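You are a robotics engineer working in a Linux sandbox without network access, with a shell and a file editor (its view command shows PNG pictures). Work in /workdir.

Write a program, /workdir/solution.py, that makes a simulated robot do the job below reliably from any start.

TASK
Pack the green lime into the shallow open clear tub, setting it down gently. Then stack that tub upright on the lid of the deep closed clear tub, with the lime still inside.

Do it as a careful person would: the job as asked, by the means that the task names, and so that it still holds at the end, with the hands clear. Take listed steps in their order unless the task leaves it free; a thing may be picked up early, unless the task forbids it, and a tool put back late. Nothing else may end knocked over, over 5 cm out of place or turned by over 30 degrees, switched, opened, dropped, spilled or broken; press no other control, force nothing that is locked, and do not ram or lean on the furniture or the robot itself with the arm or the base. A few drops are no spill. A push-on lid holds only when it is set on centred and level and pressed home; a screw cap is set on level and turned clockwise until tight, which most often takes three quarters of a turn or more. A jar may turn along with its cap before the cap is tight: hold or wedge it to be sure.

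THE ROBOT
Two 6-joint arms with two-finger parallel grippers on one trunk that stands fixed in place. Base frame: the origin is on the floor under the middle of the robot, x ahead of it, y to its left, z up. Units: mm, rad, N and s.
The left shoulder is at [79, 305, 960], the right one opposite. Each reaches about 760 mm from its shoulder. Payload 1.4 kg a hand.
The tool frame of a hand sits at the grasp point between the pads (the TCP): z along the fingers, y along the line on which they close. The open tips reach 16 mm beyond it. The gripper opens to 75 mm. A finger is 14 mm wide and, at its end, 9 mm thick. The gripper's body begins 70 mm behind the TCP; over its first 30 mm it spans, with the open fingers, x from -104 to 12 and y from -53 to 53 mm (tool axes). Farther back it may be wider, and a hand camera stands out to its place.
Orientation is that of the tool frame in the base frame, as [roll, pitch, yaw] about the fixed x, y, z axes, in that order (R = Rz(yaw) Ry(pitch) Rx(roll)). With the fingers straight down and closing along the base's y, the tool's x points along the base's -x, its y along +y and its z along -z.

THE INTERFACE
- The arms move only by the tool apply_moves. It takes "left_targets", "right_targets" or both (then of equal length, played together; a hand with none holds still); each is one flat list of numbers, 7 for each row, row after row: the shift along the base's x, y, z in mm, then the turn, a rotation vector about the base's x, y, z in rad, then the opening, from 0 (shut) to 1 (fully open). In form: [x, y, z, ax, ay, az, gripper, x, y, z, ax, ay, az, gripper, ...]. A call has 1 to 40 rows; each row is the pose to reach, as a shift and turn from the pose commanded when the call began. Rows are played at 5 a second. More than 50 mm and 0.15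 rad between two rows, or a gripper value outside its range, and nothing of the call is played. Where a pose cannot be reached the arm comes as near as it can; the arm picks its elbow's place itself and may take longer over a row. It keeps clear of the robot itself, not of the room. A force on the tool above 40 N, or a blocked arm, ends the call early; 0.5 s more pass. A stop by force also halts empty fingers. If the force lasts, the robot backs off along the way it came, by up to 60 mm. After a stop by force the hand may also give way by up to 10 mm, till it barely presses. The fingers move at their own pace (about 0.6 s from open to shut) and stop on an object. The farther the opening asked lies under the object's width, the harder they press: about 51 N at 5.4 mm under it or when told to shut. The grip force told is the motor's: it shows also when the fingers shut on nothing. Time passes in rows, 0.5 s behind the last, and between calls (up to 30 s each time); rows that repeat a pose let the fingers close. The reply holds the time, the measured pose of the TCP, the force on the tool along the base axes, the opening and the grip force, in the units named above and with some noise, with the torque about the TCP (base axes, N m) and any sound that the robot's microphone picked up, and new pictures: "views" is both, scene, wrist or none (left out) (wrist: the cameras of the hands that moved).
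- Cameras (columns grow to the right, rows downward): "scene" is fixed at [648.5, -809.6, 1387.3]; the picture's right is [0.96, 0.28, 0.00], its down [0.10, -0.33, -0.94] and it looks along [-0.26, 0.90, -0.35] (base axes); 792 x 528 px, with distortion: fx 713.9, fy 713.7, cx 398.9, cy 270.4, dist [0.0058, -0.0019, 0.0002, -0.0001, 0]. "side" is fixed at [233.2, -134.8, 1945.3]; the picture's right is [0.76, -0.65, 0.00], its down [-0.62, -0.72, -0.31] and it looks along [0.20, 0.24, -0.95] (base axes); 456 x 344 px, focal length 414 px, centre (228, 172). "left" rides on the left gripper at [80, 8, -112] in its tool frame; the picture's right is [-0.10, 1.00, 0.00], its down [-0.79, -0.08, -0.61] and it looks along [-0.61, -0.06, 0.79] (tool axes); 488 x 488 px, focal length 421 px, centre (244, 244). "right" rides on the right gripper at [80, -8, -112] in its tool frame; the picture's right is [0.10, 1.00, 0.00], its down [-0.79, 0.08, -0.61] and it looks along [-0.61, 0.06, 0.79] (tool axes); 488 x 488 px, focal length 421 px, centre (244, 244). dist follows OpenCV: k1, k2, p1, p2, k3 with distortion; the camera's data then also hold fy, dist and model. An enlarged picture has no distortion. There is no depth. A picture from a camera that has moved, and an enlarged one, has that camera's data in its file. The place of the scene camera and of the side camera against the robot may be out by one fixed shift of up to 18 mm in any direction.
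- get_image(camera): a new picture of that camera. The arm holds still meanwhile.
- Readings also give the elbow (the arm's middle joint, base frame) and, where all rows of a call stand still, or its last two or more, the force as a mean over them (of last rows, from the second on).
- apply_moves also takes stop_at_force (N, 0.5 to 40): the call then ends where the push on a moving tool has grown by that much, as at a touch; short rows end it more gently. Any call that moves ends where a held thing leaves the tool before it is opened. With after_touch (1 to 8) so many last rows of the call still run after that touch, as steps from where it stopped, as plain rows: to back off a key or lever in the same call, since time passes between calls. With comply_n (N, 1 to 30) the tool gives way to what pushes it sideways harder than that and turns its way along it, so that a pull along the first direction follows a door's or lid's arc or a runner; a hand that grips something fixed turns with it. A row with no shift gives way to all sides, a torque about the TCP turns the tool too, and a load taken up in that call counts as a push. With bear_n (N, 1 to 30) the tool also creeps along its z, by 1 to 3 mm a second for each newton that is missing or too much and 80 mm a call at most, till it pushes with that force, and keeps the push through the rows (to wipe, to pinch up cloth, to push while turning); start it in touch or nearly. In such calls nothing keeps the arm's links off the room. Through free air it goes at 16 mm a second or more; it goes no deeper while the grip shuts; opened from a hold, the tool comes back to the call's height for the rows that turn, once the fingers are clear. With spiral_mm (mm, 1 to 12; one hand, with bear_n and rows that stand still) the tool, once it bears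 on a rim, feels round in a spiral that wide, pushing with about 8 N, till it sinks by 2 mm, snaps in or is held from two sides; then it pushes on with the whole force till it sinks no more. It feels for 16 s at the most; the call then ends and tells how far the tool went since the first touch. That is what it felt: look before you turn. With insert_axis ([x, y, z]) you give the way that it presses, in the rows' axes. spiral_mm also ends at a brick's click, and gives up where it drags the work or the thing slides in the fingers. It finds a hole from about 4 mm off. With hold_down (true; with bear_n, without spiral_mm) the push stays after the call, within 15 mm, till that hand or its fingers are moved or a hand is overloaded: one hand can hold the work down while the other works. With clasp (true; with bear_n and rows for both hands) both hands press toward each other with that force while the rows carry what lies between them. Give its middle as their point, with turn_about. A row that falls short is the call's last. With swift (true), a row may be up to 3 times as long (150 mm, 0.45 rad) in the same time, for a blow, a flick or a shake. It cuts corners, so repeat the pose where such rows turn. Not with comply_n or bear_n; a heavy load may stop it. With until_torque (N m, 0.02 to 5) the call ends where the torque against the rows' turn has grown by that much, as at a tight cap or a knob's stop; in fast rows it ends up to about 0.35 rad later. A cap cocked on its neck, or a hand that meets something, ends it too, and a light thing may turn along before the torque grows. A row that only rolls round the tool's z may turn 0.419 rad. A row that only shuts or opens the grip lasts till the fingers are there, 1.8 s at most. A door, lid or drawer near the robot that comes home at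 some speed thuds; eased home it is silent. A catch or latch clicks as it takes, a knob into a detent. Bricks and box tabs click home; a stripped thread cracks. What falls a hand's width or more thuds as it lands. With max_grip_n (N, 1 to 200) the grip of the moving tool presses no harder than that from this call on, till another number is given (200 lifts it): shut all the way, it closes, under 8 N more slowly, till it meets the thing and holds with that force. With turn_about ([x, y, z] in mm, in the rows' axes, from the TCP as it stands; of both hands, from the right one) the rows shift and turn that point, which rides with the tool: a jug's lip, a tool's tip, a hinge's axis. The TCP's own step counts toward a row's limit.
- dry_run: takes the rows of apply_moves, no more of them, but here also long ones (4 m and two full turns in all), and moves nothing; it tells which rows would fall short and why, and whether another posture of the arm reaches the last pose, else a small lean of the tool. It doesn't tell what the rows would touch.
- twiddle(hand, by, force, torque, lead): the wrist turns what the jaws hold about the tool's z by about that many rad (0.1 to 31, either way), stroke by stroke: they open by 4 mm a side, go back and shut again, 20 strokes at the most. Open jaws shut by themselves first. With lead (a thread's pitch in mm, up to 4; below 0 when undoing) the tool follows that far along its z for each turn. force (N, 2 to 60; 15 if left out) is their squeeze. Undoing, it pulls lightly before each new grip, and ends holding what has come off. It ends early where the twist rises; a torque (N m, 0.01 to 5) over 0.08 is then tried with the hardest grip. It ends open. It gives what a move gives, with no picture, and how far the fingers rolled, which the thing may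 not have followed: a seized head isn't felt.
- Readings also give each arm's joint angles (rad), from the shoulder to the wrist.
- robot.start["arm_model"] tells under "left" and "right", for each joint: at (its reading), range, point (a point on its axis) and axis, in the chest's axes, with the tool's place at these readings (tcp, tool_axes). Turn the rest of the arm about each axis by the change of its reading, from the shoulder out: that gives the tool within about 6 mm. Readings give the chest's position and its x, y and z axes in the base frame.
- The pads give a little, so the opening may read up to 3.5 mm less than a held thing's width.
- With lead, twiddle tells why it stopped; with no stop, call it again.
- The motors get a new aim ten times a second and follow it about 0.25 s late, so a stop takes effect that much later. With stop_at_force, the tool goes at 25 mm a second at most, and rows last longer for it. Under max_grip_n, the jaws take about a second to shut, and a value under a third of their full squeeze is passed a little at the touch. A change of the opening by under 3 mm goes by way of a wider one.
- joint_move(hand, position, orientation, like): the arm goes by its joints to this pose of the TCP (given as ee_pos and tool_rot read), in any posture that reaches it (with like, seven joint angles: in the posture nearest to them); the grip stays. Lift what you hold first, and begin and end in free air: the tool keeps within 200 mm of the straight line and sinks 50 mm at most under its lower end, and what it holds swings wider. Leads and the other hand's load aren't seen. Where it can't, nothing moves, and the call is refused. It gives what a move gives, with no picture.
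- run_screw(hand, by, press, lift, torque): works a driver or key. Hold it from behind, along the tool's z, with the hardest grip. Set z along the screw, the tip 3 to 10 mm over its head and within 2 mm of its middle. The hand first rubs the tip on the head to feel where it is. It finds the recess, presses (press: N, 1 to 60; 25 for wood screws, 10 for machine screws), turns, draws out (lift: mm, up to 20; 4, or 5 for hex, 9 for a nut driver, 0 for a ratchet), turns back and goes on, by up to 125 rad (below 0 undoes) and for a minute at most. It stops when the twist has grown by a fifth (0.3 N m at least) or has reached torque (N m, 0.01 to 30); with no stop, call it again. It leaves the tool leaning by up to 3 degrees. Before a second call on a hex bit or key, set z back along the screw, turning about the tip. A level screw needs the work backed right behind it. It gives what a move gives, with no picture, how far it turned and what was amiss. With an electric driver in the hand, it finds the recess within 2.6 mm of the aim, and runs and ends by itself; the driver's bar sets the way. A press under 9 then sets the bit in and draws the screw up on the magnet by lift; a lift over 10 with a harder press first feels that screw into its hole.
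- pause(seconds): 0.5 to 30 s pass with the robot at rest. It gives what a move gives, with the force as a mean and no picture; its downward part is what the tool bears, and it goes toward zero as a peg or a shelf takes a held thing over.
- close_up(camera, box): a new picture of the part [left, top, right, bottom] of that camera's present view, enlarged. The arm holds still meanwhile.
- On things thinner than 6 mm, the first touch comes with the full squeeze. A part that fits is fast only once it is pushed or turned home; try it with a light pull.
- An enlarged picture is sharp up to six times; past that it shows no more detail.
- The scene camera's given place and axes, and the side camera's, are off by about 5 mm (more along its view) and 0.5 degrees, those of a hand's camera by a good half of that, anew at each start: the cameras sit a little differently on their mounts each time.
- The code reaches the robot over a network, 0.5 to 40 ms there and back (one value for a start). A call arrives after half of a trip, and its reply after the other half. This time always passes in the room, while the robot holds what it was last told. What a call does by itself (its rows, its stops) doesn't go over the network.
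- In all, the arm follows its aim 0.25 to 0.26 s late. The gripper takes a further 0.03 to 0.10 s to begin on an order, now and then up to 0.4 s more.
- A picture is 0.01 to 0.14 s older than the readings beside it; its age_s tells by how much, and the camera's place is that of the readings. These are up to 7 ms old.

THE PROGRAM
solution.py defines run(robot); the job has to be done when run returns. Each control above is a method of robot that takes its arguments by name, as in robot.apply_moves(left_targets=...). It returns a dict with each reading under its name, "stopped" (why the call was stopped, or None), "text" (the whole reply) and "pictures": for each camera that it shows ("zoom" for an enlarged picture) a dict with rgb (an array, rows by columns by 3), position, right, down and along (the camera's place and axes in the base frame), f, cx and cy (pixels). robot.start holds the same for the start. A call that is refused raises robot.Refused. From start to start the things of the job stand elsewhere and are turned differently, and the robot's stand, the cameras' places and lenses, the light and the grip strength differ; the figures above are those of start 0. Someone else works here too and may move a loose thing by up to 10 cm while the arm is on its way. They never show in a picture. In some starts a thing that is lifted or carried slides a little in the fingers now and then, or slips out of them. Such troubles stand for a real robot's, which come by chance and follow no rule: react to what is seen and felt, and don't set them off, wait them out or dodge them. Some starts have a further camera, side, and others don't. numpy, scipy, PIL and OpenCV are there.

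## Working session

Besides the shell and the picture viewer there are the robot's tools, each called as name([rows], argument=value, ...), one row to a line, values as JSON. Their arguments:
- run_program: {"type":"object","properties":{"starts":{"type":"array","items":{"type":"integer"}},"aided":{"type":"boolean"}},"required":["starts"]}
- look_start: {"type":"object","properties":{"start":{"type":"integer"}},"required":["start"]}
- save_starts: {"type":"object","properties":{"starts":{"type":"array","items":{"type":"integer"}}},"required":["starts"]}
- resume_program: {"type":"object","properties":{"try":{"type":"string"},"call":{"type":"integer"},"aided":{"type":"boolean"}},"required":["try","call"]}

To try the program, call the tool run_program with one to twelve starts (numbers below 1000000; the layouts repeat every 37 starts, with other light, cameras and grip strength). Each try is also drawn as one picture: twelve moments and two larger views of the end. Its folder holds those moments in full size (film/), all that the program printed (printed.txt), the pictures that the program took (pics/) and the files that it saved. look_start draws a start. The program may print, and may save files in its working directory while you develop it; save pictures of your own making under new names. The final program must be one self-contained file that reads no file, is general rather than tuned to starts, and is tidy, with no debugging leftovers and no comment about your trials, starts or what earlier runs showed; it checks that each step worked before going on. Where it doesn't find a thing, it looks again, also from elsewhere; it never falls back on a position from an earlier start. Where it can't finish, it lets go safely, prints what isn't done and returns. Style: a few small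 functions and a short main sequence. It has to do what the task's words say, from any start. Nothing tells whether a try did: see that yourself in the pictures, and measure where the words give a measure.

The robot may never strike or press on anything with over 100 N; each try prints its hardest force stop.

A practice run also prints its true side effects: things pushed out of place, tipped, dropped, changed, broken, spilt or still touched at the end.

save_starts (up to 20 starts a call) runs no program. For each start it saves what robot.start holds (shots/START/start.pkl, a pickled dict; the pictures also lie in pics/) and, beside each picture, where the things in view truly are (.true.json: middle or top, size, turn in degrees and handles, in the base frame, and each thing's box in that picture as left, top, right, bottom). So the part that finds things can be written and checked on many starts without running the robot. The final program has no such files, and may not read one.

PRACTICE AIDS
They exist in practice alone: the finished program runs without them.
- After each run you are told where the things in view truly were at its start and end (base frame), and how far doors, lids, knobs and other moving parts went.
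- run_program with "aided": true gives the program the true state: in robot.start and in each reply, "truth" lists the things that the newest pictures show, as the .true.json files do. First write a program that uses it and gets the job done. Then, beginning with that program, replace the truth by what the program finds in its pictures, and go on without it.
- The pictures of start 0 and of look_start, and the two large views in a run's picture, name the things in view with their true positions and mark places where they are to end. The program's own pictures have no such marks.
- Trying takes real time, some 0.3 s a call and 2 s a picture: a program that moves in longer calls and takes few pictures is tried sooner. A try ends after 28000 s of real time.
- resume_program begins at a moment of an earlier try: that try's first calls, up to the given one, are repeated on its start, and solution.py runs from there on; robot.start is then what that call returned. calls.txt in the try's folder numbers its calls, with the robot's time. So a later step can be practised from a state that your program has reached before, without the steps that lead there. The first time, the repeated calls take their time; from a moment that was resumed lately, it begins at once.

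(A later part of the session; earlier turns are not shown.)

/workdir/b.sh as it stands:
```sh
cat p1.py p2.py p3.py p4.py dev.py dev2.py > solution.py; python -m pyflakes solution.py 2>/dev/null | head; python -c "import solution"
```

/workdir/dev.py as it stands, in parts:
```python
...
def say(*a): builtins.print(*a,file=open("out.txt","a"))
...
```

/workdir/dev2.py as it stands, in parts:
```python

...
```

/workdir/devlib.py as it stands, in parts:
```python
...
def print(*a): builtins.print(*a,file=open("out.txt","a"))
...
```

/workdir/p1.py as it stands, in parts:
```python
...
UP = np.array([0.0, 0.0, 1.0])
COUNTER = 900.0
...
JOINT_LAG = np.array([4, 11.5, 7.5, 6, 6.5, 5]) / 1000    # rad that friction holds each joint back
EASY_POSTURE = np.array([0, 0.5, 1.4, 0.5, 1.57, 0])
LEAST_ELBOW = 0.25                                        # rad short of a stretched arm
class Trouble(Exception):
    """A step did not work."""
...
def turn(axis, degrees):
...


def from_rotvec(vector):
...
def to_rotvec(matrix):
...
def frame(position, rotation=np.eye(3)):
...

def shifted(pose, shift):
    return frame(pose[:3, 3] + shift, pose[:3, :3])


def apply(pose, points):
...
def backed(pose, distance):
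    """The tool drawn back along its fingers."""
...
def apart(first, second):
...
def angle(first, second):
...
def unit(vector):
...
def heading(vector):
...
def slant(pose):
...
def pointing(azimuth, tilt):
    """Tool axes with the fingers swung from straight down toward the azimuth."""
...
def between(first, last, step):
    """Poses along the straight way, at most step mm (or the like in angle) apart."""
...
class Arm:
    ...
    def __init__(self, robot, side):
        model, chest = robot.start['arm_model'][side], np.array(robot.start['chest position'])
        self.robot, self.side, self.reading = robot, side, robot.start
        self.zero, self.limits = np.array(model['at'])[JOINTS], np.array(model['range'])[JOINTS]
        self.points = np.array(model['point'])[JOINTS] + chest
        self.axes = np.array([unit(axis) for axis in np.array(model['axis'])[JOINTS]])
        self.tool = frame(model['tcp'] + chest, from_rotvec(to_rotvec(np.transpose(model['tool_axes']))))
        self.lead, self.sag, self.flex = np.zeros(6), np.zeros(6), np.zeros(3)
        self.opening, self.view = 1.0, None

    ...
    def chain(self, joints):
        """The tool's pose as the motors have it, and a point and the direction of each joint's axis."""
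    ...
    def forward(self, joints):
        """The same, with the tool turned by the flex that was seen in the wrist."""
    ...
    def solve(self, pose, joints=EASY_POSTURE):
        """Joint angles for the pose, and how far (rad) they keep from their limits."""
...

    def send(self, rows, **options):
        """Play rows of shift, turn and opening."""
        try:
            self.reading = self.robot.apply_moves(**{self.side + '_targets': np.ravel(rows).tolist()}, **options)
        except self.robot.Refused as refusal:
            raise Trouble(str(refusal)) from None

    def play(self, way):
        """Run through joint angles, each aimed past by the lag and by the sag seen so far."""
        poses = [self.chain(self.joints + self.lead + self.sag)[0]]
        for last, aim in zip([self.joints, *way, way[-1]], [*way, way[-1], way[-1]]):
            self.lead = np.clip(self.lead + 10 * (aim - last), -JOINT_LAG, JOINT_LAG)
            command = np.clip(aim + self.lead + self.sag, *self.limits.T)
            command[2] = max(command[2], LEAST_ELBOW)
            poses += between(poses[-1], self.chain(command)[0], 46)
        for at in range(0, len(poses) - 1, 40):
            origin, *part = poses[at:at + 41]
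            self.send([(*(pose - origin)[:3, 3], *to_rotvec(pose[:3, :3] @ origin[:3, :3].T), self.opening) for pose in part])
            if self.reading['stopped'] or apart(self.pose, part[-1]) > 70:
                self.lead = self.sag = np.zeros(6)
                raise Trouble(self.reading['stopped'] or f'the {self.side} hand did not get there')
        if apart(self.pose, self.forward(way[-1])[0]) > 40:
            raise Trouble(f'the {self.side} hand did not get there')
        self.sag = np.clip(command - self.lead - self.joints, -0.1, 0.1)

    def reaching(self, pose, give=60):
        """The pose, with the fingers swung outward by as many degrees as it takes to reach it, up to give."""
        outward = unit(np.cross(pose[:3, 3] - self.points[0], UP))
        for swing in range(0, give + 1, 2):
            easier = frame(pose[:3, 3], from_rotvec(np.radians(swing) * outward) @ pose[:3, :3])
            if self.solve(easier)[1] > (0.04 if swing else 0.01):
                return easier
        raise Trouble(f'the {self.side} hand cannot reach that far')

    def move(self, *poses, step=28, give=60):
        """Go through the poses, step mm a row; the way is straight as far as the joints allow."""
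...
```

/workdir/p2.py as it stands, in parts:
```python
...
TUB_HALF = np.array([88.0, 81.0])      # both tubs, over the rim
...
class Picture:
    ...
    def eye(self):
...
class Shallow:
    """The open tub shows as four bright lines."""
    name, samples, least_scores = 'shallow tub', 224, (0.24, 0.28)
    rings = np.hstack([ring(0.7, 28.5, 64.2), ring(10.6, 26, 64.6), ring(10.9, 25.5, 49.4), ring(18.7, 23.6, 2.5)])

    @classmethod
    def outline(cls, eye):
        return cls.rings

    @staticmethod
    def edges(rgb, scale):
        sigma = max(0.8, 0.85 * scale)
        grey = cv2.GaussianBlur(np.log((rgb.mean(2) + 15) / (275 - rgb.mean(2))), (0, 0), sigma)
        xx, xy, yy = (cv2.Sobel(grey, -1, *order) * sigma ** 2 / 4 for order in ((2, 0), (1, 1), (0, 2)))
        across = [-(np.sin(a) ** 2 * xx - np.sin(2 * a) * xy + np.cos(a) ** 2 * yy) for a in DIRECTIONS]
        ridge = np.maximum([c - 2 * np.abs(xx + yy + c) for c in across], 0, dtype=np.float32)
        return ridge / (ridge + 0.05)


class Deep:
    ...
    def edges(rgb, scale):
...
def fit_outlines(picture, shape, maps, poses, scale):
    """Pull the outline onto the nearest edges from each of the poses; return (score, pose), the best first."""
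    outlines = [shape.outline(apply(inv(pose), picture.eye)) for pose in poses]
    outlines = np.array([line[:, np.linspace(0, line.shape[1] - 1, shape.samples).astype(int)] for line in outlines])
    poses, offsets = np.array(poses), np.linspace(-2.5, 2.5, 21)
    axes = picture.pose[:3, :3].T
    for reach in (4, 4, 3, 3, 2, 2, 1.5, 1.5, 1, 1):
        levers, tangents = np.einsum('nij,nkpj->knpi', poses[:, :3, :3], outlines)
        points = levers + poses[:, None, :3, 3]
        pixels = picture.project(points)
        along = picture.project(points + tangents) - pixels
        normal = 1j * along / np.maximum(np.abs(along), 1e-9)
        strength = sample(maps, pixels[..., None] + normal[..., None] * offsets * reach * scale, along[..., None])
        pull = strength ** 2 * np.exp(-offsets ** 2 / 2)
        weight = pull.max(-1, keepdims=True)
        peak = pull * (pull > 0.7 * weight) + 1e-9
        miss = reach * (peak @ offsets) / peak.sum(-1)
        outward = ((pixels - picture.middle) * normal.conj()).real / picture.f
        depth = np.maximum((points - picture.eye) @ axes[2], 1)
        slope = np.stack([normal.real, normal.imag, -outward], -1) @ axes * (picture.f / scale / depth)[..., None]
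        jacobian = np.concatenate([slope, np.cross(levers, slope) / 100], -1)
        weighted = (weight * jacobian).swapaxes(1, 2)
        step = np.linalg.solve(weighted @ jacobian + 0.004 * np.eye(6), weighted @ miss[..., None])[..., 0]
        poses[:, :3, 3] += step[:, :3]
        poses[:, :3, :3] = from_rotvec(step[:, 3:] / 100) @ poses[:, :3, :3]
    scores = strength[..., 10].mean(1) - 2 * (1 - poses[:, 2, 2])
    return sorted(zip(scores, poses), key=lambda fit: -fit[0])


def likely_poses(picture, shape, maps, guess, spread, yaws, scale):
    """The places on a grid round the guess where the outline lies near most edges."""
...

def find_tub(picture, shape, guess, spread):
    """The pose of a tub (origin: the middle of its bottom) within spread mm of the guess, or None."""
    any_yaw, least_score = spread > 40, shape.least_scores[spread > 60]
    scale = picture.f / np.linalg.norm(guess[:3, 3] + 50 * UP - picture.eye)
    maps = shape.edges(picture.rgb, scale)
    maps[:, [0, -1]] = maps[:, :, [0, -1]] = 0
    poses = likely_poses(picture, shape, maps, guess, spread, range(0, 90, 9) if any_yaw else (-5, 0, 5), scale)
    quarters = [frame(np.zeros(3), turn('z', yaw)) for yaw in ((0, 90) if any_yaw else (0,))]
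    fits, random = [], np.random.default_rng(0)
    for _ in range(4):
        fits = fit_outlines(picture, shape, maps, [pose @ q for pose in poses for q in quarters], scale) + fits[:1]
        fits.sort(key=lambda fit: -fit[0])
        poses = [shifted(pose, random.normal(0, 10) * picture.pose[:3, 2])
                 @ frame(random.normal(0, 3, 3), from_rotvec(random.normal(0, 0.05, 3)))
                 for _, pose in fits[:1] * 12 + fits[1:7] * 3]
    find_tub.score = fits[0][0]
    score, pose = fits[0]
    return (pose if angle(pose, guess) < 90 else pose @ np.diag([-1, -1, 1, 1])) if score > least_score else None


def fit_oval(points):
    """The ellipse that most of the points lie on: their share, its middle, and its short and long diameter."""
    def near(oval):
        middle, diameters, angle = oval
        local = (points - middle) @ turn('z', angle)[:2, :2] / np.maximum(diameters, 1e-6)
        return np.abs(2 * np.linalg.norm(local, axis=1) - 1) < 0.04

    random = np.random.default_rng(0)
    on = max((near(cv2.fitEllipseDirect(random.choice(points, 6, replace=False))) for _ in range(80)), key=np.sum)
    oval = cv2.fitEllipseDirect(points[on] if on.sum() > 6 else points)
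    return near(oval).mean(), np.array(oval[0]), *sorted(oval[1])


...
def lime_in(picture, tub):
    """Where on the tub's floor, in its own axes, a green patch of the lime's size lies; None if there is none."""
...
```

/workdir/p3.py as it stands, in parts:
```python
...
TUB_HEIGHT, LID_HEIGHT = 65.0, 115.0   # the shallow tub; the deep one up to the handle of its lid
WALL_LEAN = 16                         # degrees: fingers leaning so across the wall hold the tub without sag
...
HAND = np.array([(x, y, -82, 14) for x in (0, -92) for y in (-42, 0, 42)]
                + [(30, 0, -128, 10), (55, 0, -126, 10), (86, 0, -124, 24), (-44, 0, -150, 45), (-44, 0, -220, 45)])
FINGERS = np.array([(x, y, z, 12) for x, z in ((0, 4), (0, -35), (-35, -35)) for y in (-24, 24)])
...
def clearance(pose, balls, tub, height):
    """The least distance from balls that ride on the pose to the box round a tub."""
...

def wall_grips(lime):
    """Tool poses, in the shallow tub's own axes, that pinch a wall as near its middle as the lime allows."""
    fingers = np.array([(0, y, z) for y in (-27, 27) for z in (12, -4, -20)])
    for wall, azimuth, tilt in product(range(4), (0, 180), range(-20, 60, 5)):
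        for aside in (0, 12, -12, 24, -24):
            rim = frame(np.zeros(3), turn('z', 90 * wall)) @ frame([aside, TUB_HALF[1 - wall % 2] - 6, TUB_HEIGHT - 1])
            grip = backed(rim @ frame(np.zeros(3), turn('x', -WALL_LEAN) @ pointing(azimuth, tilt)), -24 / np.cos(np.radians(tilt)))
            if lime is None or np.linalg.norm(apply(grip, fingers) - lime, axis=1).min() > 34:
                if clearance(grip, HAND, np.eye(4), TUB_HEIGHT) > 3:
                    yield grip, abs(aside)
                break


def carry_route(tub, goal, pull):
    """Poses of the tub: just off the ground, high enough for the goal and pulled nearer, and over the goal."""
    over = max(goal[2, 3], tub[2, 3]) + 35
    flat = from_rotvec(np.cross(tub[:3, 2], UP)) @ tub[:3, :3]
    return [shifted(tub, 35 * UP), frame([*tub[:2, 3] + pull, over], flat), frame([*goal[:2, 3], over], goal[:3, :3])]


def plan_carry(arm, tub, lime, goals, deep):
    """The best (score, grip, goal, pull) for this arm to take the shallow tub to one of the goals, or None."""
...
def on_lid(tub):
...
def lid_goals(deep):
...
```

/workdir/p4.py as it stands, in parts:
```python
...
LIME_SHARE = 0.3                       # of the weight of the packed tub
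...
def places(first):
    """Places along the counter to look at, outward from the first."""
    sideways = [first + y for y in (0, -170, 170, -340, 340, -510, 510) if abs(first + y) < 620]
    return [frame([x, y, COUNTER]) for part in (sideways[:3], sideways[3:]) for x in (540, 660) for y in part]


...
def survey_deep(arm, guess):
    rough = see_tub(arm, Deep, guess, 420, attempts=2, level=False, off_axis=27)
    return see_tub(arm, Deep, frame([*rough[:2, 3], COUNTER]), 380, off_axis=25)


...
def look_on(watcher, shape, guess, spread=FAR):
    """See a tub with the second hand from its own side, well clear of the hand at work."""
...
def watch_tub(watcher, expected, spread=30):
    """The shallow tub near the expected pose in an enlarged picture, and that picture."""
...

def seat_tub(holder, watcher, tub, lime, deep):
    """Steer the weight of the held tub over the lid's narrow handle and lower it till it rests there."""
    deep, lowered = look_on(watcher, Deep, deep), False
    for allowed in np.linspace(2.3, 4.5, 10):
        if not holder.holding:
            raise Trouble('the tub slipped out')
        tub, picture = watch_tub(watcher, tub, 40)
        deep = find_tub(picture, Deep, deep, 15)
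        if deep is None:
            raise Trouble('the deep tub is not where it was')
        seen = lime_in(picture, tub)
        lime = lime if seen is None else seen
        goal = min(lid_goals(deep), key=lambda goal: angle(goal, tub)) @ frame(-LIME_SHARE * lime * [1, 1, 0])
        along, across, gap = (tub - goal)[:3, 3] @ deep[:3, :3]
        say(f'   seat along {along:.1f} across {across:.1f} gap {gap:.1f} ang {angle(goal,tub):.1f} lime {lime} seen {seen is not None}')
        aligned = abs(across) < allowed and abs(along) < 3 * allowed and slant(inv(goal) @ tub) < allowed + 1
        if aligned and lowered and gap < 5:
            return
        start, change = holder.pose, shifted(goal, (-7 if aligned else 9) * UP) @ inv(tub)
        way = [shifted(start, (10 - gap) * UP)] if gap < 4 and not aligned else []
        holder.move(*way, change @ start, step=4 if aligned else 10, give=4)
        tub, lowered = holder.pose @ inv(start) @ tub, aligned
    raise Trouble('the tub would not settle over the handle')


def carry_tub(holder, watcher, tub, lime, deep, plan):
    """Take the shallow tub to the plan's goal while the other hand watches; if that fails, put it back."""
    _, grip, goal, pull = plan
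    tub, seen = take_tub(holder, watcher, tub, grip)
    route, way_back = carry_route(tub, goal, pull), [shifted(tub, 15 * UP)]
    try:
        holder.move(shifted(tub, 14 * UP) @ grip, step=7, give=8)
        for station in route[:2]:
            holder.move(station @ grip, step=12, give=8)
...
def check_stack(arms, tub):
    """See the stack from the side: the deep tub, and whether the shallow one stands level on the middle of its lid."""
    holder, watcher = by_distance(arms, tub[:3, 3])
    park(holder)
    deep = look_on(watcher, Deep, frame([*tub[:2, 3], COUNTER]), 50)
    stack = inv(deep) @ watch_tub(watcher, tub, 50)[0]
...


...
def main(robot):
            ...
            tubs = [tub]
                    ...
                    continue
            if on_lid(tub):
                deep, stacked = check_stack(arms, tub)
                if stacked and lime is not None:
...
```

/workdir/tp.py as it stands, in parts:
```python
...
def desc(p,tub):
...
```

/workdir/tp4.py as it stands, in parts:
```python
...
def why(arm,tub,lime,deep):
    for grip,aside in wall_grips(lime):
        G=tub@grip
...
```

```bash
cd /workdir; cp p1.py old/p1_v2.py; cp p2.py old/p2_v2.py; cp p3.py old/p3_v2.py; cp p4.py old/p4_v2.py
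python - <<'E'
import re
def sub(f,a,b):
    s=open(f).read(); assert s.count(a)==1,(f,a,s.count(a)); open(f,'w').write(s.replace(a,b))
sub('p1.py',"        self.lead, self.sag, self.flex = np.zeros(6), np.zeros(6), np.zeros(3)\n","        self.command, self.lead, self.flex = self.joints, np.zeros(6), np.zeros(3)\n")
s=open('p1.py').read()
a=s.index("    def send(self"); b=s.index("    def reaching(")
s=s[:a]+'''    def send(self, rows, **options):
        """Play rows of shift, turn and opening; return what cut them short, if anything did."""
        try:
            self.reading = self.robot.apply_moves(**{self.side + '_targets': np.ravel(rows).tolist()}, **options)
            cut = self.reading['stopped'] or ('a pose is out of reach' if 'out of reach' in self.reading['text'] else None)
        except self.robot.Refused as refusal:
            cut = str(refusal)
        if cut:
            self.command, self.lead = self.joints, np.zeros(6)
        return cut

    def play(self, way):
        """Run through joint angles, each aimed past by the lag and by the present sag."""
        sag, poses = np.clip(self.command - self.lead - self.joints, -MOST_SAG, MOST_SAG), [self.chain(self.command)[0]]
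        for last, aim in zip([self.joints, *way, way[-1]], [*way, way[-1], way[-1]]):
            self.lead = np.clip(self.lead + 10 * (aim - last), -JOINT_LAG, JOINT_LAG)
            self.command = np.clip(aim + self.lead + sag, *self.limits.T)
            self.command[2] = max(self.command[2], LEAST_ELBOW)
            poses += between(poses[-1], self.chain(self.command)[0], 46)
        for at in range(0, len(poses) - 1, 40):
            origin, *part = poses[at:at + 41]
            cut = self.send([(*(pose - origin)[:3, 3], *to_rotvec(pose[:3, :3] @ origin[:3, :3].T), self.opening)
                             for pose in part])
            if cut:
                raise Trouble(cut)
        if apart(self.pose, self.forward(way[-1])[0]) > 40:
            raise Trouble(f'the {self.side} hand did not get there')

'''+s[b:]
s=s.replace("EASY_POSTURE = np","MOST_SAG = 0.05                                           # rad by which a joint gives way to its load\nEASY_POSTURE = np")
open('p1.py','w').write(s)

s=open('p2.py').read()
a=s.index("    @classmethod\n    def outline(cls, eye):\n        def facing"); b=s.index("    @staticmethod\n    def edges(rgb, scale):\n        sigma = max(1.2")
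s=s[:a]+'''    @classmethod
    def outline(cls, eye):
        bearings = np.angle(((cls.neck[0] - eye) @ [1, 1j, 0]) / (-eye @ [1, 1j, 0]))
        parts = [cls.foot[:, np.cross(eye - cls.foot[0], cls.foot[1])[:, 2] > 0]]
        for corner, sense in ((bearings.argmin(), 1), (bearings.argmax(), -1)):
            wall = cls.neck[0, corner] - cls.foot[0, corner]
            parts.append([cls.foot[0, corner] + np.outer(np.linspace(0.1, 0.7, 8), wall), [sense * unit(wall)] * 8])
        body = np.hstack(parts)
        at_lid = eye + (body[0] - eye) * (100 - eye[2]) / (body[0, :, 2:] - eye[2])
        return np.hstack([cls.lid, body[:, (np.abs(at_lid[:, :2]) > TUB_HALF - 3).any(1)]])

'''+s[b:]
a=s.index("def find_tub("); b=s.index("def fit_oval(")
s=s[:a]+'''def best_fit(picture, shape, maps, poses, scale):
    """Fit from the poses, then again and again from round the best fits; return the best (score, pose)."""
    fits, random = [], np.random.default_rng(0)
    for _ in range(4):
        fits = sorted(fit_outlines(picture, shape, maps, poses, scale) + fits[:1], key=lambda fit: -fit[0])
        poses = [shifted(pose, random.normal(0, 10) * picture.pose[:3, 2])
                 @ frame(random.normal(0, 3, 3), from_rotvec(random.normal(0, 0.05, 3)))
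                 for _, pose in fits[:1] * 12 + fits[1:7] * 3]
    return fits[0]


def find_tub(picture, shape, guess, spread):
    """The pose of a tub (origin: the middle of its bottom) within spread mm of the guess, or None."""
    any_yaw = spread > 40
    scale = picture.f / np.linalg.norm(guess[:3, 3] + 50 * UP - picture.eye)
    maps = shape.edges(picture.rgb, scale)
    maps[:, [0, -1]] = maps[:, :, [0, -1]] = 0
    poses = likely_poses(picture, shape, maps, guess, spread, range(-45, 45, 9) if any_yaw else (-5, 0, 5), scale)
    score, pose = best_fit(picture, shape, maps, poses, scale)
    if any_yaw:
        crosswise = [start @ frame(np.zeros(3), turn('z', 90)) for start in poses + [pose]]
        other_score, other = best_fit(picture, shape, maps, crosswise, scale)
        if other_score > score + 0.025:
            score, pose = other_score, other
    find_tub.score = score
    return pose if score > shape.least_scores[spread > 60] else None


'''+s[b:]
s=s.replace('''from each of the poses; return (score, pose), the best first."""''','''from each of the poses; return (score, pose) for each."""''')
s=s.replace('''    scores = strength[..., 10].mean(1) - 2 * (1 - poses[:, 2, 2])
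    return sorted(zip(scores, poses), key=lambda fit: -fit[0])''','''    return list(zip(strength[..., 10].mean(1) - 2 * (1 - poses[:, 2, 2]), poses))''')
open('p2.py','w').write(s)
sub('p4.py',"frame([x, y, COUNTER]) for part","frame([x, y, COUNTER], turn('z', -90)) for part")
sub('p4.py',"frame([*rough[:2, 3], COUNTER]), 380","standing(rough), 380")
sub('p4.py',"look_on(watcher, Deep, frame([*tub[:2, 3], COUNTER]), 50)","look_on(watcher, Deep, frame([*tub[:2, 3], COUNTER], deep[:3, :3]), 50)")
E
grep -n "check_stack\|standing" p4.py
```

```text
61:    return see_tub(arm, Deep, standing(rough), 380, off_axis=25)
281:def check_stack(arms, tub):
310:                deep, stacked = check_stack(arms, tub)
```

```bash
cd /workdir; python - <<'E'
def sub(f,a,b):
    s=open(f).read(); assert s.count(a)==1,(f,a,s.count(a)); open(f,'w').write(s.replace(a,b))
sub('p1.py','def shifted(pose','''def standing(x, y, yaw=-90):
    """A pose on the counter."""
    return frame([x, y, COUNTER], turn('z', yaw))


def shifted(pose''')
sub('p4.py',"frame([x, y, COUNTER], turn('z', -90)) for part","standing(x, y) for part")
sub('p4.py',"standing(rough), 380","standing(*rough[:2, 3], heading(rough[:3, 0])), 380")
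sub('p4.py',"frame([*tub[:2, 3], COUNTER], deep[:3, :3]), 50)","standing(*tub[:2, 3], heading(deep[:3, 0])), 50)")
sub('p4.py',"def check_stack(arms, tub):","def check_stack(arms, tub, deep):")
sub('p4.py',"            if on_lid(tub):\n                deep, stacked = check_stack(arms, tub)","            if on_lid(tub) and deeps:\n                deep, stacked = check_stack(arms, tub, deeps[0])")
s=open('p4.py').read()
a=s.index("def seat_tub("); b=s.index("def carry_tub(")
s=s[:a]+'''def seat_tub(holder, watcher, tub, lime, deep):
    """Steer the weight of the held tub over the lid's narrow handle and lower it till it sinks no more."""
    deep, lowered_from = look_on(watcher, Deep, deep), np.inf
    for allowed in np.linspace(2.3, 4.5, 12):
        if not holder.holding:
            raise Trouble('the tub slipped out')
        tub, picture = watch_tub(watcher, tub, 40)
        deep = find_tub(picture, Deep, deep, 15)
        if deep is None:
            raise Trouble('the deep tub is not where it was')
        seen = lime_in(picture, tub)
        lime = lime if seen is None else seen
        goal = min(lid_goals(deep), key=lambda goal: angle(goal, tub)) @ frame(-LIME_SHARE * lime * [1, 1, 0])
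        along, across, gap = (tub - goal)[:3, 3] @ deep[:3, :3]
        say(f'   seat along {along:.1f} across {across:.1f} gap {gap:.1f} sunk {lowered_from-tub[2,3]:.1f} ang {angle(goal,tub):.1f} slant {slant(inv(goal)@tub):.1f} lime {lime} seen {seen is not None}')
        aligned = abs(across) < allowed and abs(along) < 3 * allowed and slant(inv(goal) @ tub) < allowed + 1.5
        if aligned and lowered_from - tub[2, 3] < 2 and gap < 8:
            return
        start, change = holder.pose, shifted(goal, (min(gap, 0) - 8 if aligned else 9) * UP) @ inv(tub)
        way = [shifted(start, (10 - gap) * UP)] if gap < 4 and not aligned else []
        holder.move(*way, change @ start, step=4 if aligned else 10, give=4)
        tub, lowered_from = holder.pose @ inv(start) @ tub, tub[2, 3] if aligned else np.inf
    raise Trouble('the tub would not settle over the handle')


'''+s[b:]
open('p4.py','w').write(s)
sub('p3.py',"range(-20, 60, 5)","range(-20, 70, 5)")
E
cat > tp5.py <<'E'
from tp4 import *
for dx in (540,565,590,610):
    deep=frame([dx,250,900],turn('z',-90))
    for sgn in (1,-1):
        for yaw in (-90,0):
            tub=frame([dx+4*sgn,250,1013],turn('y',11*sgn)@turn('z',yaw))
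            o=[]
            for ly in (-40,0,40):
                lime=turn('z',-yaw)@np.array([45*sgn,ly,27.])
                p=plan_carry(left,tub,lime,lid_goals(deep),deep)
                o.append('none' if not p else f"{p[0]:.2f} "+desc(p[1:],tub))
            print(dx,sgn,yaw,' | '.join(o))
E
python tp5.py
```

```text
540 1 -90 0.30 grip [29. 75. 41.] tilt 52 az -13 pull (0, 0) swing 11 | 0.30 grip [29. 75. 41.] tilt 52 az -13 pull (0, 0) swing 11 | 0.07 grip [ 5. 75. 41.] tilt 52 az -13 pull (0, 0) swing 11
540 1 0 0.23 grip [29. 68. 41.] tilt 52 az -13 pull (0, 0) swing 11 | 0.23 grip [29. 68. 41.] tilt 52 az -13 pull (0, 0) swing 11 | 0.01 grip [ 5. 68. 41.] tilt 52 az -13 pull (0, 0) swing 11
540 -1 -90 0.64 grip [34. 75. 41.] tilt 57 az -11 pull (0, 0) swing 11 | 0.64 grip [34. 75. 41.] tilt 57 az -11 pull (0, 0) swing 11 | 0.64 grip [34. 75. 41.] tilt 57 az -11 pull (0, 0) swing 11
540 -1 0 0.58 grip [34. 68. 41.] tilt 57 az -11 pull (0, 0) swing 11 | 0.58 grip [34. 68. 41.] tilt 57 az -11 pull (0, 0) swing 11 | 0.58 grip [34. 68. 41.] tilt 57 az -11 pull (0, 0) swing 11
565 1 -90 0.27 grip [34. 75. 41.] tilt 57 az -11 pull (0, 0) swing 11 | 0.27 grip [34. 75. 41.] tilt 57 az -11 pull (0, 0) swing 11 | -0.05 grip [ 5. 75. 41.] tilt 52 az -13 pull (0, 0) swing 11
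565 1 0 0.19 grip [34. 68. 41.] tilt 57 az -11 pull (0, 0) swing 11 | 0.19 grip [34. 68. 41.] tilt 57 az -11 pull (0, 0) swing 11 | 0.01 grip [ 5. 68. 41.] tilt 52 az -13 pull (0, 0) swing 11
565 -1 -90 0.64 grip [34. 75. 41.] tilt 57 az -11 pull (0, 0) swing 11 | 0.64 grip [34. 75. 41.] tilt 57 az -11 pull (0, 0) swing 11 | 0.64 grip [34. 75. 41.] tilt 57 az -11 pull (0, 0) swing 11
565 -1 0 0.58 grip [34. 68. 41.] tilt 57 az -11 pull (0, 0) swing 11 | 0.58 grip [34. 68. 41.] tilt 57 az -11 pull (0, 0) swing 11 | 0.58 grip [34. 68. 41.] tilt 57 az -11 pull (0, 0) swing 11
590 1 -90 none | none | none
590 1 0 none | none | none
590 -1 -90 0.64 grip [34. 75. 41.] tilt 57 az -11 pull (0, 0) swing 11 | 0.64 grip [34. 75. 41.] tilt 57 az -11 pull (0, 0) swing 11 | 0.64 grip [34. 75. 41.] tilt 57 az -11 pull (0, 0) swing 11
590 -1 0 0.58 grip [34. 68. 41.] tilt 57 az -11 pull (0, 0) swing 11 | 0.58 grip [34. 68. 41.] tilt 57 az -11 pull (0, 0) swing 11 | 0.58 grip [34. 68. 41.] tilt 57 az -11 pull (0, 0) swing 11
610 1 -90 none | none | none
610 1 0 none | none | none
610 -1 -90 0.64 grip [34. 75. 41.] tilt 57 az -11 pull (0, 0) swing 11 | 0.64 grip [34. 75. 41.] tilt 57 az -11 pull (0, 0) swing 11 | 0.64 grip [34. 75. 41.] tilt 57 az -11 pull (0, 0) swing 11
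610 -1 0 0.58 grip [34. 68. 41.] tilt 57 az -11 pull (0, 0) swing 11 | 0.58 grip [34. 68. 41.] tilt 57 az -11 pull (0, 0) swing 11 | 0.58 grip [34. 68. 41.] tilt 57 az -11 pull (0, 0) swing 11
```

```bash
cd /workdir; cat > tp6.py <<'E'
from tp4 import *
deep=frame([590,250,900],turn('z',-90)); tub=frame([594,250,1013],turn('y',11)@turn('z',-90))
for tilt in range(50,76,4):
  for aside in (0,-12):
    for wall,az in product(range(4),(0,180)):
        rim = frame(np.zeros(3), turn('z', 90 * wall)) @ frame([aside, TUB_HALF[1 - wall % 2] - 6, TUB_HEIGHT - 1])
        grip = backed(rim @ frame(np.zeros(3), turn('x', -WALL_LEAN) @ pointing(az, tilt)), -24 / np.cos(np.radians(tilt)))
        G=tub@grip
        if (G-tub)[1,3]<40 or G[0,2]<0: continue
        goal=min(lid_goals(deep),key=lambda g:angle(g,tub))
        print(tilt,aside,(G-tub)[:3,3],'clear',round(clearance(grip,HAND,np.eye(4),TUB_HEIGHT)),[round(left.solve(p)[1],2) for p in (G,backed(G,70),backed(G,130),shifted(G,35*UP),shifted(G,14*UP))],'deep clear',round(clearance(goal@grip,np.vstack([HAND,FINGERS]),deep,LID_HEIGHT)))
E
python tp6.py | sed 's/np.float64//g'
```

```text
50 0 [35.9 75.4 34.7] clear 13 [-1.0, -1.0, -1.0, -1.0, -1.0] deep clear 21
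50 -12 [24.1 75.4 37. ] clear 13 [-1.0, -1.0, -1.0, -1.0, -1.0] deep clear 21
54 0 [40.2 75.4 33.9] clear 8 [(0.1), (0.17), (0.13), -1.0, -1.0] deep clear 22
54 -12 [28.5 75.4 36.2] clear 8 [(0.2), (0.24), (0.2), -1.0, (0.1)] deep clear 22
58 0 [45.5 75.4 32.8] clear 4 [(0.25), (0.32), (0.33), -1.0, (0.17)] deep clear 22
58 -12 [33.7 75.4 35.1] clear 4 [(0.3), (0.36), (0.36), (0.12), (0.25)] deep clear 22
62 0 [52.1 75.4 31.6] clear -1 [(0.33), (0.41), (0.44), (0.18), (0.28)] deep clear 10
62 0 [-59.3  45.1  53.2] clear -7 [-1.0, -1.0, -1.0, -1.0, -1.0] deep clear 6
62 -12 [40.3 75.4 33.9] clear -1 [(0.38), (0.45), (0.47), (0.25), (0.33)] deep clear 19
66 0 [60.7 75.4 29.9] clear -10 [(0.39), (0.49), (0.53), (0.27), (0.35)] deep clear -5
66 0 [-59.3  53.9  53.2] clear -17 [-1.0, -1.0, -1.0, -1.0, -1.0] deep clear -9
66 -12 [48.9 75.4 32.2] clear -6 [(0.43), (0.52), (0.55), (0.32), (0.39)] deep clear 5
66 -12 [-59.3  41.9  53.2] clear -6 [-1.0, -1.0, -1.0, -1.0, -1.0] deep clear -1
70 0 [72.5 75.4 27.6] clear -24 [(0.42), (0.54), (0.6), (0.32), (0.39)] deep clear -20
70 0 [-59.3  65.9  53.2] clear -24 [-1.0, -1.0, -1.0, -1.0, -1.0] deep clear -20
70 -12 [60.8 75.4 29.9] clear -13 [(0.46), (0.57), (0.62), (0.37), (0.43)] deep clear -12
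70 -12 [-59.3  53.9  53.2] clear -20 [-1.0, -1.0, -1.0, -1.0, -1.0] deep clear -18
74 0 [90.  75.4 24.2] clear -24 [(0.43), (0.58), (0.65), (0.34), (0.4)] deep clear -24
74 0 [-59.3  83.7  53.2] clear -24 [-1.0, -1.0, -1.0, -1.0, -1.0] deep clear -24
74 -12 [78.2 75.4 26.5] clear -24 [(0.47), (0.6), (0.67), (0.39), (0.44)] deep clear -24
74 -12 [-59.3  71.7  53.2] clear -24 [-1.0, -1.0, -1.0, -1.0, -1.0] deep clear -24
```

```bash
cd /workdir; python - <<'E'
def sub(f,a,b):
    s=open(f).read(); assert s.count(a)==1,(f,a,s.count(a)); open(f,'w').write(s.replace(a,b))
s=open('p3.py').read()
a=s.index("def wall_grips("); b=s.index("def carry_route(")
s=s[:a]+'''def wall_grips(lime, choices):
    """Tool poses, in the shallow tub's own axes, that pinch a wall as near its middle as the lime allows."""
    fingers = np.array([(0, y, z) for y in (-27, 27) for z in (12, -4, -20)])
    for wall, azimuth, tilt in product(range(4), (0, 180), [*range(-20, 60, 5), 58]):
        rim = frame(np.zeros(3), turn('z', 90 * wall)) @ frame([0, TUB_HALF[1 - wall % 2] - 6, TUB_HEIGHT - 1])
        hand = backed(frame(np.zeros(3), turn('x', -WALL_LEAN) @ pointing(azimuth, tilt)), -24 / np.cos(np.radians(tilt)))
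        grips = [(rim @ shifted(hand, [aside, 0, 0]), abs(aside)) for aside in (0, 12, -12, 24, -24)]
        if lime is not None:
            grips = [(grip, aside) for grip, aside in grips if np.linalg.norm(apply(grip, fingers) - lime, axis=1).min() > 34]
        yield from ((grip, aside) for grip, aside in grips[:choices] if clearance(grip, HAND, np.eye(4), TUB_HEIGHT) > 3)


'''+s[b:]
s=s.replace("in wall_grips(lime):","in wall_grips(lime, 5 if on_lid(tub) else 1):")
open('p3.py','w').write(s)
E
sed -i 's/wall_grips(lime)/wall_grips(lime,5)/' tp4.py; time python tp5.py | cut -c1-200 | grep ' 1 '
```

```text
540 1 -90 0.30 grip [29. 75. 41.] tilt 52 az -13 pull (0, 0) swing 11 | 0.30 grip [29. 75. 41.] tilt 52 az -13 pull (0, 0) swing 11 | 0.07 grip [ 5. 75. 41.] tilt 52 az -13 pull (0, 0) swing 11
540 1 0 0.23 grip [29. 68. 41.] tilt 52 az -13 pull (0, 0) swing 11 | 0.23 grip [29. 68. 41.] tilt 52 az -13 pull (0, 0) swing 11 | 0.01 grip [ 5. 68. 41.] tilt 52 az -13 pull (0, 0) swing 11
565 1 -90 0.27 grip [34. 75. 41.] tilt 57 az -11 pull (0, 0) swing 11 | 0.27 grip [34. 75. 41.] tilt 57 az -11 pull (0, 0) swing 11 | -0.05 grip [ 5. 75. 41.] tilt 52 az -13 pull (0, 0) swing 11
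565 1 0 0.19 grip [34. 68. 41.] tilt 57 az -11 pull (0, 0) swing 11 | 0.19 grip [34. 68. 41.] tilt 57 az -11 pull (0, 0) swing 11 | 0.01 grip [ 5. 68. 41.] tilt 52 az -13 pull (0, 0) swing 11
590 1 -90 0.13 grip [26. 75. 41.] tilt 59 az -10 pull (0, 0) swing 11 | 0.13 grip [26. 75. 41.] tilt 59 az -10 pull (0, 0) swing 11 | none
590 1 0 0.06 grip [26. 68. 41.] tilt 59 az -10 pull (0, 0) swing 11 | 0.06 grip [26. 68. 41.] tilt 59 az -10 pull (0, 0) swing 11 | none
610 1 -90 none | none | none
610 1 0 none | none | none
real	7m42.007s
user	7m28.729s
sys	0m0.122s
```

```bash
cd /workdir; sh b.sh; python -c "import solution"
```

```text
(no output)
```

run_program(starts=[31,7,15,37,38,39,40,45,49,50], aided=true)

```text
start 31: the program ran to its end; ended at 569 s after 113 calls; force stops 0; side effects: none; picture: runs/026_start31/film.png
truly, at the start (base frame, mm): lime middle [554.0, -366.0, 923.0], turned -21.0 degrees; leaf tub middle [598.0, 9.0, 932.0], turned -124.0 degrees; tub lid middle [590.0, 230.0, 1006.0], turned -90.0 degrees; clear tub middle [590.0, 230.0, 950.0], turned -90.0 degrees; chicory leaf middle [553.0, 570.0, 907.0], turned -88.0 degrees; baking drawer middle [627.0, 522.0, 731.0], slid to 0.0 (shut 0.0, open 380.0); chicory leaf middle [633.0, 570.0, 906.0], turned -88.0 degrees; sponge middle [765.0, -520.0, 916.0]
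truly, at the end (base frame, mm): lime middle [591.0, 13.0, 928.0], turned 2.0 degrees; leaf tub middle [584.0, -35.0, 932.0], turned -91.0 degrees; tub lid middle [590.0, 230.0, 1006.0], turned -90.0 degrees; clear tub middle [590.0, 230.0, 950.0], turned -90.0 degrees; chicory leaf middle [553.0, 570.0, 907.0], turned -88.0 degrees; chicory leaf middle [633.0, 570.0, 906.0], turned -88.0 degrees
truly, parts that move: baking drawer slides from 0 (shut) to 380 (open) mm: 0 at the start, 0 to 0 on the way, 0 at the end; dial turns from 0 (shut) to 355 (open) degrees: 0 at the start, 0 to 0 on the way, 0 at the end; cloth drawer slides from 0 (shut) to 380 (open) mm: 0 at the start, 0 to 0 on the way, 0 at the end
Not done.

start 7: the program ran to its end; ended at 233 s after 79 calls; force stops 0; side effects: none; picture: runs/026_start7/film.png
truly, at the start (base frame, mm): lime middle [612.0, -345.0, 923.0], turned 65.0 degrees; leaf tub middle [476.0, -69.0, 932.0], turned -168.0 degrees; tub lid middle [540.0, 230.0, 1006.0], turned -90.0 degrees; clear tub middle [540.0, 230.0, 950.0], turned -90.0 degrees; baking drawer middle [577.0, 522.0, 731.0], slid to 0.0 (shut 0.0, open 380.0); hard cheese middle [716.0, -252.0, 918.0], turned -75.0 degrees; cloth drawer middle [577.0, -12.0, 731.0], slid to 0.0 (shut 0.0, open 380.0)
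truly, at the end (base frame, mm): lime middle [549.0, 230.0, 1042.0], turned 84.0 degrees; leaf tub middle [540.0, 226.0, 1048.0], turned -180.0 degrees; tub lid middle [540.0, 230.0, 1006.0], turned -90.0 degrees; clear tub middle [540.0, 230.0, 950.0], turned -90.0 degrees; chicory leaf middle [503.0, 570.0, 907.0], turned -88.0 degrees; chicory leaf middle [583.0, 570.0, 906.0], turned -88.0 degrees
truly, parts that move: baking drawer slides from 0 (shut) to 380 (open) mm: 0 at the start, 0 to 0 on the way, 0 at the end; cloth drawer slides from 0 (shut) to 380 (open) mm: 0 at the start, 0 to 0 on the way, 0 at the end; dial turns from 0 (shut) to 355 (open) degrees: 0 at the start, 0 to 0 on the way, 0 at the end
The lime is in the shallow tub, and that stands on the lid.

start 15: the program ran to its end; ended at 332 s after 104 calls; force stops 0; side effects: none; picture: runs/026_start15/film.png
truly, at the start (base frame, mm): lime middle [489.0, -294.0, 923.0], turned 167.0 degrees; leaf tub middle [553.0, -111.0, 932.0], turned -97.0 degrees; tub lid middle [590.0, 280.0, 1006.0], turned -90.0 degrees; clear tub middle [590.0, 280.0, 950.0], turned -90.0 degrees; cloth drawer middle [627.0, 38.0, 731.0], slid to 0.0 (shut 0.0, open 380.0); baking drawer middle [627.0, 572.0, 731.0], slid to 0.0 (shut 0.0, open 380.0)
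truly, at the end (base frame, mm): lime middle [597.0, 273.0, 1042.0], turned -162.0 degrees; leaf tub middle [591.0, 275.0, 1047.0], turned -90.0 degrees; tub lid middle [590.0, 280.0, 1006.0], turned -90.0 degrees; clear tub middle [590.0, 280.0, 950.0], turned -90.0 degrees; chicory leaf middle [553.0, 620.0, 907.0], turned -88.0 degrees
truly, parts that move: cloth drawer slides from 0 (shut) to 380 (open) mm: 0 at the start, 0 to 0 on the way, 0 at the end; baking drawer slides from 0 (shut) to 380 (open) mm: 0 at the start, 0 to 0 on the way, 0 at the end; dial turns from 0 (shut) to 355 (open) degrees: 0 at the start, 0 to 0 on the way, 0 at the end
The lime is in the shallow tub, and that stands on the lid.

start 37: the program ran to its end; ended at 236 s after 74 calls; force stops 0; side effects: none; picture: runs/026_start37/film.png
truly, at the start (base frame, mm): lime middle [526.0, -174.0, 923.0], turned -54.0 degrees; leaf tub middle [557.0, -4.0, 932.0], turned 80.0 degrees; tub lid middle [490.0, 280.0, 1006.0], turned -90.0 degrees; clear tub middle [490.0, 280.0, 950.0], turned -90.0 degrees; baking drawer middle [527.0, 572.0, 731.0], slid to 0.0 (shut 0.0, open 380.0); sponge middle [665.0, -470.0, 916.0]; hard cheese middle [666.0, -202.0, 918.0], turned -75.0 degrees; cloth drawer middle [527.0, 38.0, 731.0], slid to 0.0 (shut 0.0, open 380.0); tin drawer middle [527.0, 572.0, 559.0], slid to 0.0 (shut 0.0, open 380.0)
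truly, at the end (base frame, mm): lime middle [494.0, 278.0, 1042.0], turned -30.0 degrees; leaf tub middle [493.0, 275.0, 1047.0], turned 90.0 degrees; tub lid middle [490.0, 280.0, 1006.0], turned -90.0 degrees; clear tub middle [490.0, 280.0, 950.0], turned -90.0 degrees; chicory leaf middle [453.0, 620.0, 907.0], turned -88.0 degrees; hard cheese middle [666.0, -202.0, 918.0], turned -75.0 degrees; chicory leaf middle [533.0, 620.0, 906.0], turned -88.0 degrees; sponge middle [665.0, -470.0, 916.0]
truly, parts that move: baking drawer slides from 0 (shut) to 380 (open) mm: 0 at the start, 0 to 0 on the way, 0 at the end; cloth drawer slides from 0 (shut) to 380 (open) mm: 0 at the start, 0 to 0 on the way, 0 at the end; tin drawer slides from 0 (shut) to 380 (open) mm: 0 at the start, 0 to 0 on the way, 0 at the end; dial turns from 0 (shut) to 355 (open) degrees: 0 at the start, 0 to 0 on the way, 0 at the end
The lime is in the shallow tub, and that stands on the lid.

start 38: the program ran to its end; ended at 231 s after 72 calls; force stops 0; side effects: none; picture: runs/026_start38/film.png
truly, at the start (base frame, mm): lime middle [593.0, -360.0, 923.0], turned -12.0 degrees; leaf tub middle [517.0, -55.0, 932.0], turned -157.0 degrees; tub lid middle [540.0, 280.0, 1006.0], turned -90.0 degrees; clear tub middle [540.0, 280.0, 950.0], turned -90.0 degrees; chicory leaf middle [503.0, 620.0, 907.0], turned -88.0 degrees; cloth drawer middle [577.0, 38.0, 731.0], slid to 0.0 (shut 0.0, open 380.0); baking drawer middle [577.0, 572.0, 731.0], slid to 0.0 (shut 0.0, open 380.0); hard cheese middle [716.0, -202.0, 918.0], turned -75.0 degrees; chicory leaf middle [583.0, 620.0, 906.0], turned -88.0 degrees; sponge middle [715.0, -470.0, 916.0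]
truly, at the end (base frame, mm): lime middle [542.0, 282.0, 1042.0], turned 2.0 degrees; leaf tub middle [536.0, 278.0, 1047.0], turned -180.0 degrees; tub lid middle [540.0, 280.0, 1006.0], turned -90.0 degrees; clear tub middle [540.0, 280.0, 950.0], turned -90.0 degrees; chicory leaf middle [503.0, 620.0, 907.0], turned -88.0 degrees
truly, parts that move: cloth drawer slides from 0 (shut) to 380 (open) mm: 0 at the start, 0 to 0 on the way, 0 at the end; baking drawer slides from 0 (shut) to 380 (open) mm: 0 at the start, 0 to 0 on the way, 0 at the end; dial turns from 0 (shut) to 355 (open) degrees: 0 at the start, 0 to 0 on the way, 0 at the end
The lime is in the shallow tub, and that stands on the lid.

start 39: the program ran to its end; ended at 1647 s after 421 calls; force stops 0; side effects: leaf tub tipped; picture: runs/026_start39/film.png
truly, at the start (base frame, mm): lime middle [654.0, -348.0, 923.0], turned -159.0 degrees; leaf tub middle [561.0, -111.0, 932.0], turned -104.0 degrees; tub lid middle [590.0, 280.0, 1006.0], turned -90.0 degrees; clear tub middle [590.0, 280.0, 950.0], turned -90.0 degrees; chicory leaf middle [553.0, 620.0, 907.0], turned -88.0 degrees; cloth drawer middle [627.0, 38.0, 731.0], slid to 0.0 (shut 0.0, open 380.0); baking drawer middle [627.0, 572.0, 731.0], slid to 0.0 (shut 0.0, open 380.0)
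truly, at the end (base frame, mm): lime middle [554.0, -51.0, 930.0], turned 174.0 degrees; leaf tub middle [522.0, -34.0, 977.0], turned -106.0 degrees; tub lid middle [590.0, 280.0, 1006.0], turned -90.0 degrees; clear tub middle [590.0, 280.0, 950.0], turned -90.0 degrees; chicory leaf middle [553.0, 620.0, 907.0], turned -88.0 degrees; chicory leaf middle [633.0, 620.0, 906.0], turned -88.0 degrees; chicory leaf middle [593.0, 761.0, 906.0], turned -88.0 degrees; baking drawer middle [627.0, 572.0, 731.0], slid to 0.0 (shut 0.0, open 380.0)
truly, parts that move: cloth drawer slides from 0 (shut) to 380 (open) mm: 0 at the start, 0 to 0 on the way, 0 at the end; baking drawer slides from 0 (shut) to 380 (open) mm: 0 at the start, 0 to 0 on the way, 0 at the end; dial turns from 0 (shut) to 355 (open) degrees: 0 at the start, 0 to 0 on the way, 0 at the end; plating tongs leg turns from 0 (shut) to 8 (open) degrees: -0 at the start, -0 to -0 on the way, -0 at the end; long tweezers leg turns from 0 (shut) to 6 (open) degrees: -0 at the start, -0 to -0 on the way, -0 at the end
Not done.

start 40: the program ran to its end; ended at 228 s after 68 calls; force stops 0; side effects: none; picture: runs/026_start40/film.png
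truly, at the start (base frame, mm): lime middle [580.0, -266.0, 923.0], turned 150.0 degrees; leaf tub middle [540.0, -37.0, 932.0], turned 118.0 degrees; tub lid middle [540.0, 330.0, 1006.0], turned -90.0 degrees; clear tub middle [540.0, 330.0, 950.0], turned -90.0 degrees; cloth drawer middle [577.0, 88.0, 731.0], slid to 0.0 (shut 0.0, open 380.0); sponge middle [715.0, -420.0, 916.0]; chicory leaf middle [503.0, 670.0, 907.0], turned -88.0 degrees; hard cheese middle [716.0, -152.0, 918.0], turned -75.0 degrees; baking drawer middle [577.0, 622.0, 731.0], slid to 0.0 (shut 0.0, open 380.0)
truly, at the end (base frame, mm): lime middle [546.0, 324.0, 1042.0], turned 147.0 degrees; leaf tub middle [538.0, 325.0, 1047.0], turned 90.0 degrees; tub lid middle [540.0, 330.0, 1006.0], turned -90.0 degrees; clear tub middle [540.0, 330.0, 950.0], turned -90.0 degrees
truly, parts that move: cloth drawer slides from 0 (shut) to 380 (open) mm: 0 at the start, 0 to 0 on the way, 0 at the end; baking drawer slides from 0 (shut) to 380 (open) mm: 0 at the start, 0 to 0 on the way, 0 at the end; dial turns from 0 (shut) to 355 (open) degrees: 0 at the start, 0 to 0 on the way, 0 at the end
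The lime is in the shallow tub, and that stands on the lid.

start 45: the program ran to its end; ended at 345 s after 106 calls; force stops 0; side effects: none; picture: runs/026_start45/film.png
truly, at the start (base frame, mm): lime middle [576.0, -260.0, 923.0], turned -32.0 degrees; leaf tub middle [519.0, -14.0, 932.0], turned 37.0 degrees; tub lid middle [540.0, 330.0, 1006.0], turned -90.0 degrees; clear tub middle [540.0, 330.0, 950.0], turned -90.0 degrees; cloth drawer middle [577.0, 88.0, 731.0], slid to 0.0 (shut 0.0, open 380.0); chicory leaf middle [503.0, 670.0, 907.0], turned -88.0 degrees; hard cheese middle [716.0, -152.0, 918.0], turned -75.0 degrees; baking drawer middle [577.0, 622.0, 731.0], slid to 0.0 (shut 0.0, open 380.0)
truly, at the end (base frame, mm): lime middle [541.0, 299.0, 1042.0], turned -8.0 degrees; leaf tub middle [542.0, 339.0, 1047.0], turned 0.0 degrees; tub lid middle [540.0, 330.0, 1006.0], turned -90.0 degrees; clear tub middle [540.0, 330.0, 950.0], turned -90.0 degrees
truly, parts that move: cloth drawer slides from 0 (shut) to 380 (open) mm: 0 at the start, 0 to 0 on the way, 0 at the end; baking drawer slides from 0 (shut) to 380 (open) mm: 0 at the start, 0 to 0 on the way, 0 at the end; dial turns from 0 (shut) to 355 (open) degrees: 0 at the start, 0 to 0 on the way, 0 at the end
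The lime is in the shallow tub, and that stands on the lid.

start 49: the program ran to its end; ended at 243 s after 76 calls; force stops 0; side effects: none; picture: runs/026_start49/film.png
truly, at the start (base frame, mm): lime middle [636.0, -279.0, 923.0], turned -15.0 degrees; leaf tub middle [545.0, 2.0, 932.0], turned -135.0 degrees; tub lid middle [590.0, 280.0, 1006.0], turned -90.0 degrees; clear tub middle [590.0, 280.0, 950.0], turned -90.0 degrees; chicory leaf middle [553.0, 620.0, 907.0], turned -88.0 degrees; cloth drawer middle [627.0, 38.0, 731.0], slid to 0.0 (shut 0.0, open 380.0); baking drawer middle [627.0, 572.0, 731.0], slid to 0.0 (shut 0.0, open 380.0)
truly, at the end (base frame, mm): lime middle [597.0, 274.0, 1042.0], turned -28.0 degrees; leaf tub middle [592.0, 274.0, 1047.0], turned 180.0 degrees; tub lid middle [590.0, 280.0, 1006.0], turned -90.0 degrees; clear tub middle [590.0, 280.0, 950.0], turned -90.0 degrees
truly, parts that move: cloth drawer slides from 0 (shut) to 380 (open) mm: 0 at the start, 0 to 0 on the way, 0 at the end; baking drawer slides from 0 (shut) to 380 (open) mm: 0 at the start, 0 to 0 on the way, 0 at the end; dial turns from 0 (shut) to 355 (open) degrees: 0 at the start, 0 to 0 on the way, 0 at the end
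The lime is in the shallow tub, and that stands on the lid.

start 50: the program ran to its end; ended at 345 s after 100 calls; force stops 0; side effects: none; picture: runs/026_start50/film.png
truly, at the start (base frame, mm): lime middle [422.0, -309.0, 923.0], turned 77.0 degrees; leaf tub middle [533.0, 76.0, 932.0], turned -164.0 degrees; tub lid middle [540.0, 280.0, 1006.0], turned -90.0 degrees; clear tub middle [540.0, 280.0, 950.0], turned -90.0 degrees; chicory leaf middle [503.0, 620.0, 907.0], turned -88.0 degrees; cloth drawer middle [577.0, 38.0, 731.0], slid to 0.0 (shut 0.0, open 380.0); baking drawer middle [577.0, 572.0, 731.0], slid to 0.0 (shut 0.0, open 380.0); chicory leaf middle [583.0, 620.0, 906.0], turned -88.0 degrees; sponge middle [715.0, -470.0, 916.0]
truly, at the end (base frame, mm): lime middle [550.0, 279.0, 1042.0], turned 98.0 degrees; leaf tub middle [539.0, 278.0, 1048.0], turned -178.0 degrees; tub lid middle [540.0, 280.0, 1006.0], turned -90.0 degrees; clear tub middle [540.0, 280.0, 950.0], turned -90.0 degrees; chicory leaf middle [503.0, 620.0, 907.0], turned -88.0 degrees
truly, parts that move: cloth drawer slides from 0 (shut) to 380 (open) mm: 0 at the start, 0 to 0 on the way, 0 at the end; baking drawer slides from 0 (shut) to 380 (open) mm: 0 at the start, 0 to 0 on the way, 0 at the end; dial turns from 0 (shut) to 355 (open) degrees: 0 at the start, 0 to 0 on the way, 0 at the end
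The lime is in the shallow tub, and that stands on the lid.
```

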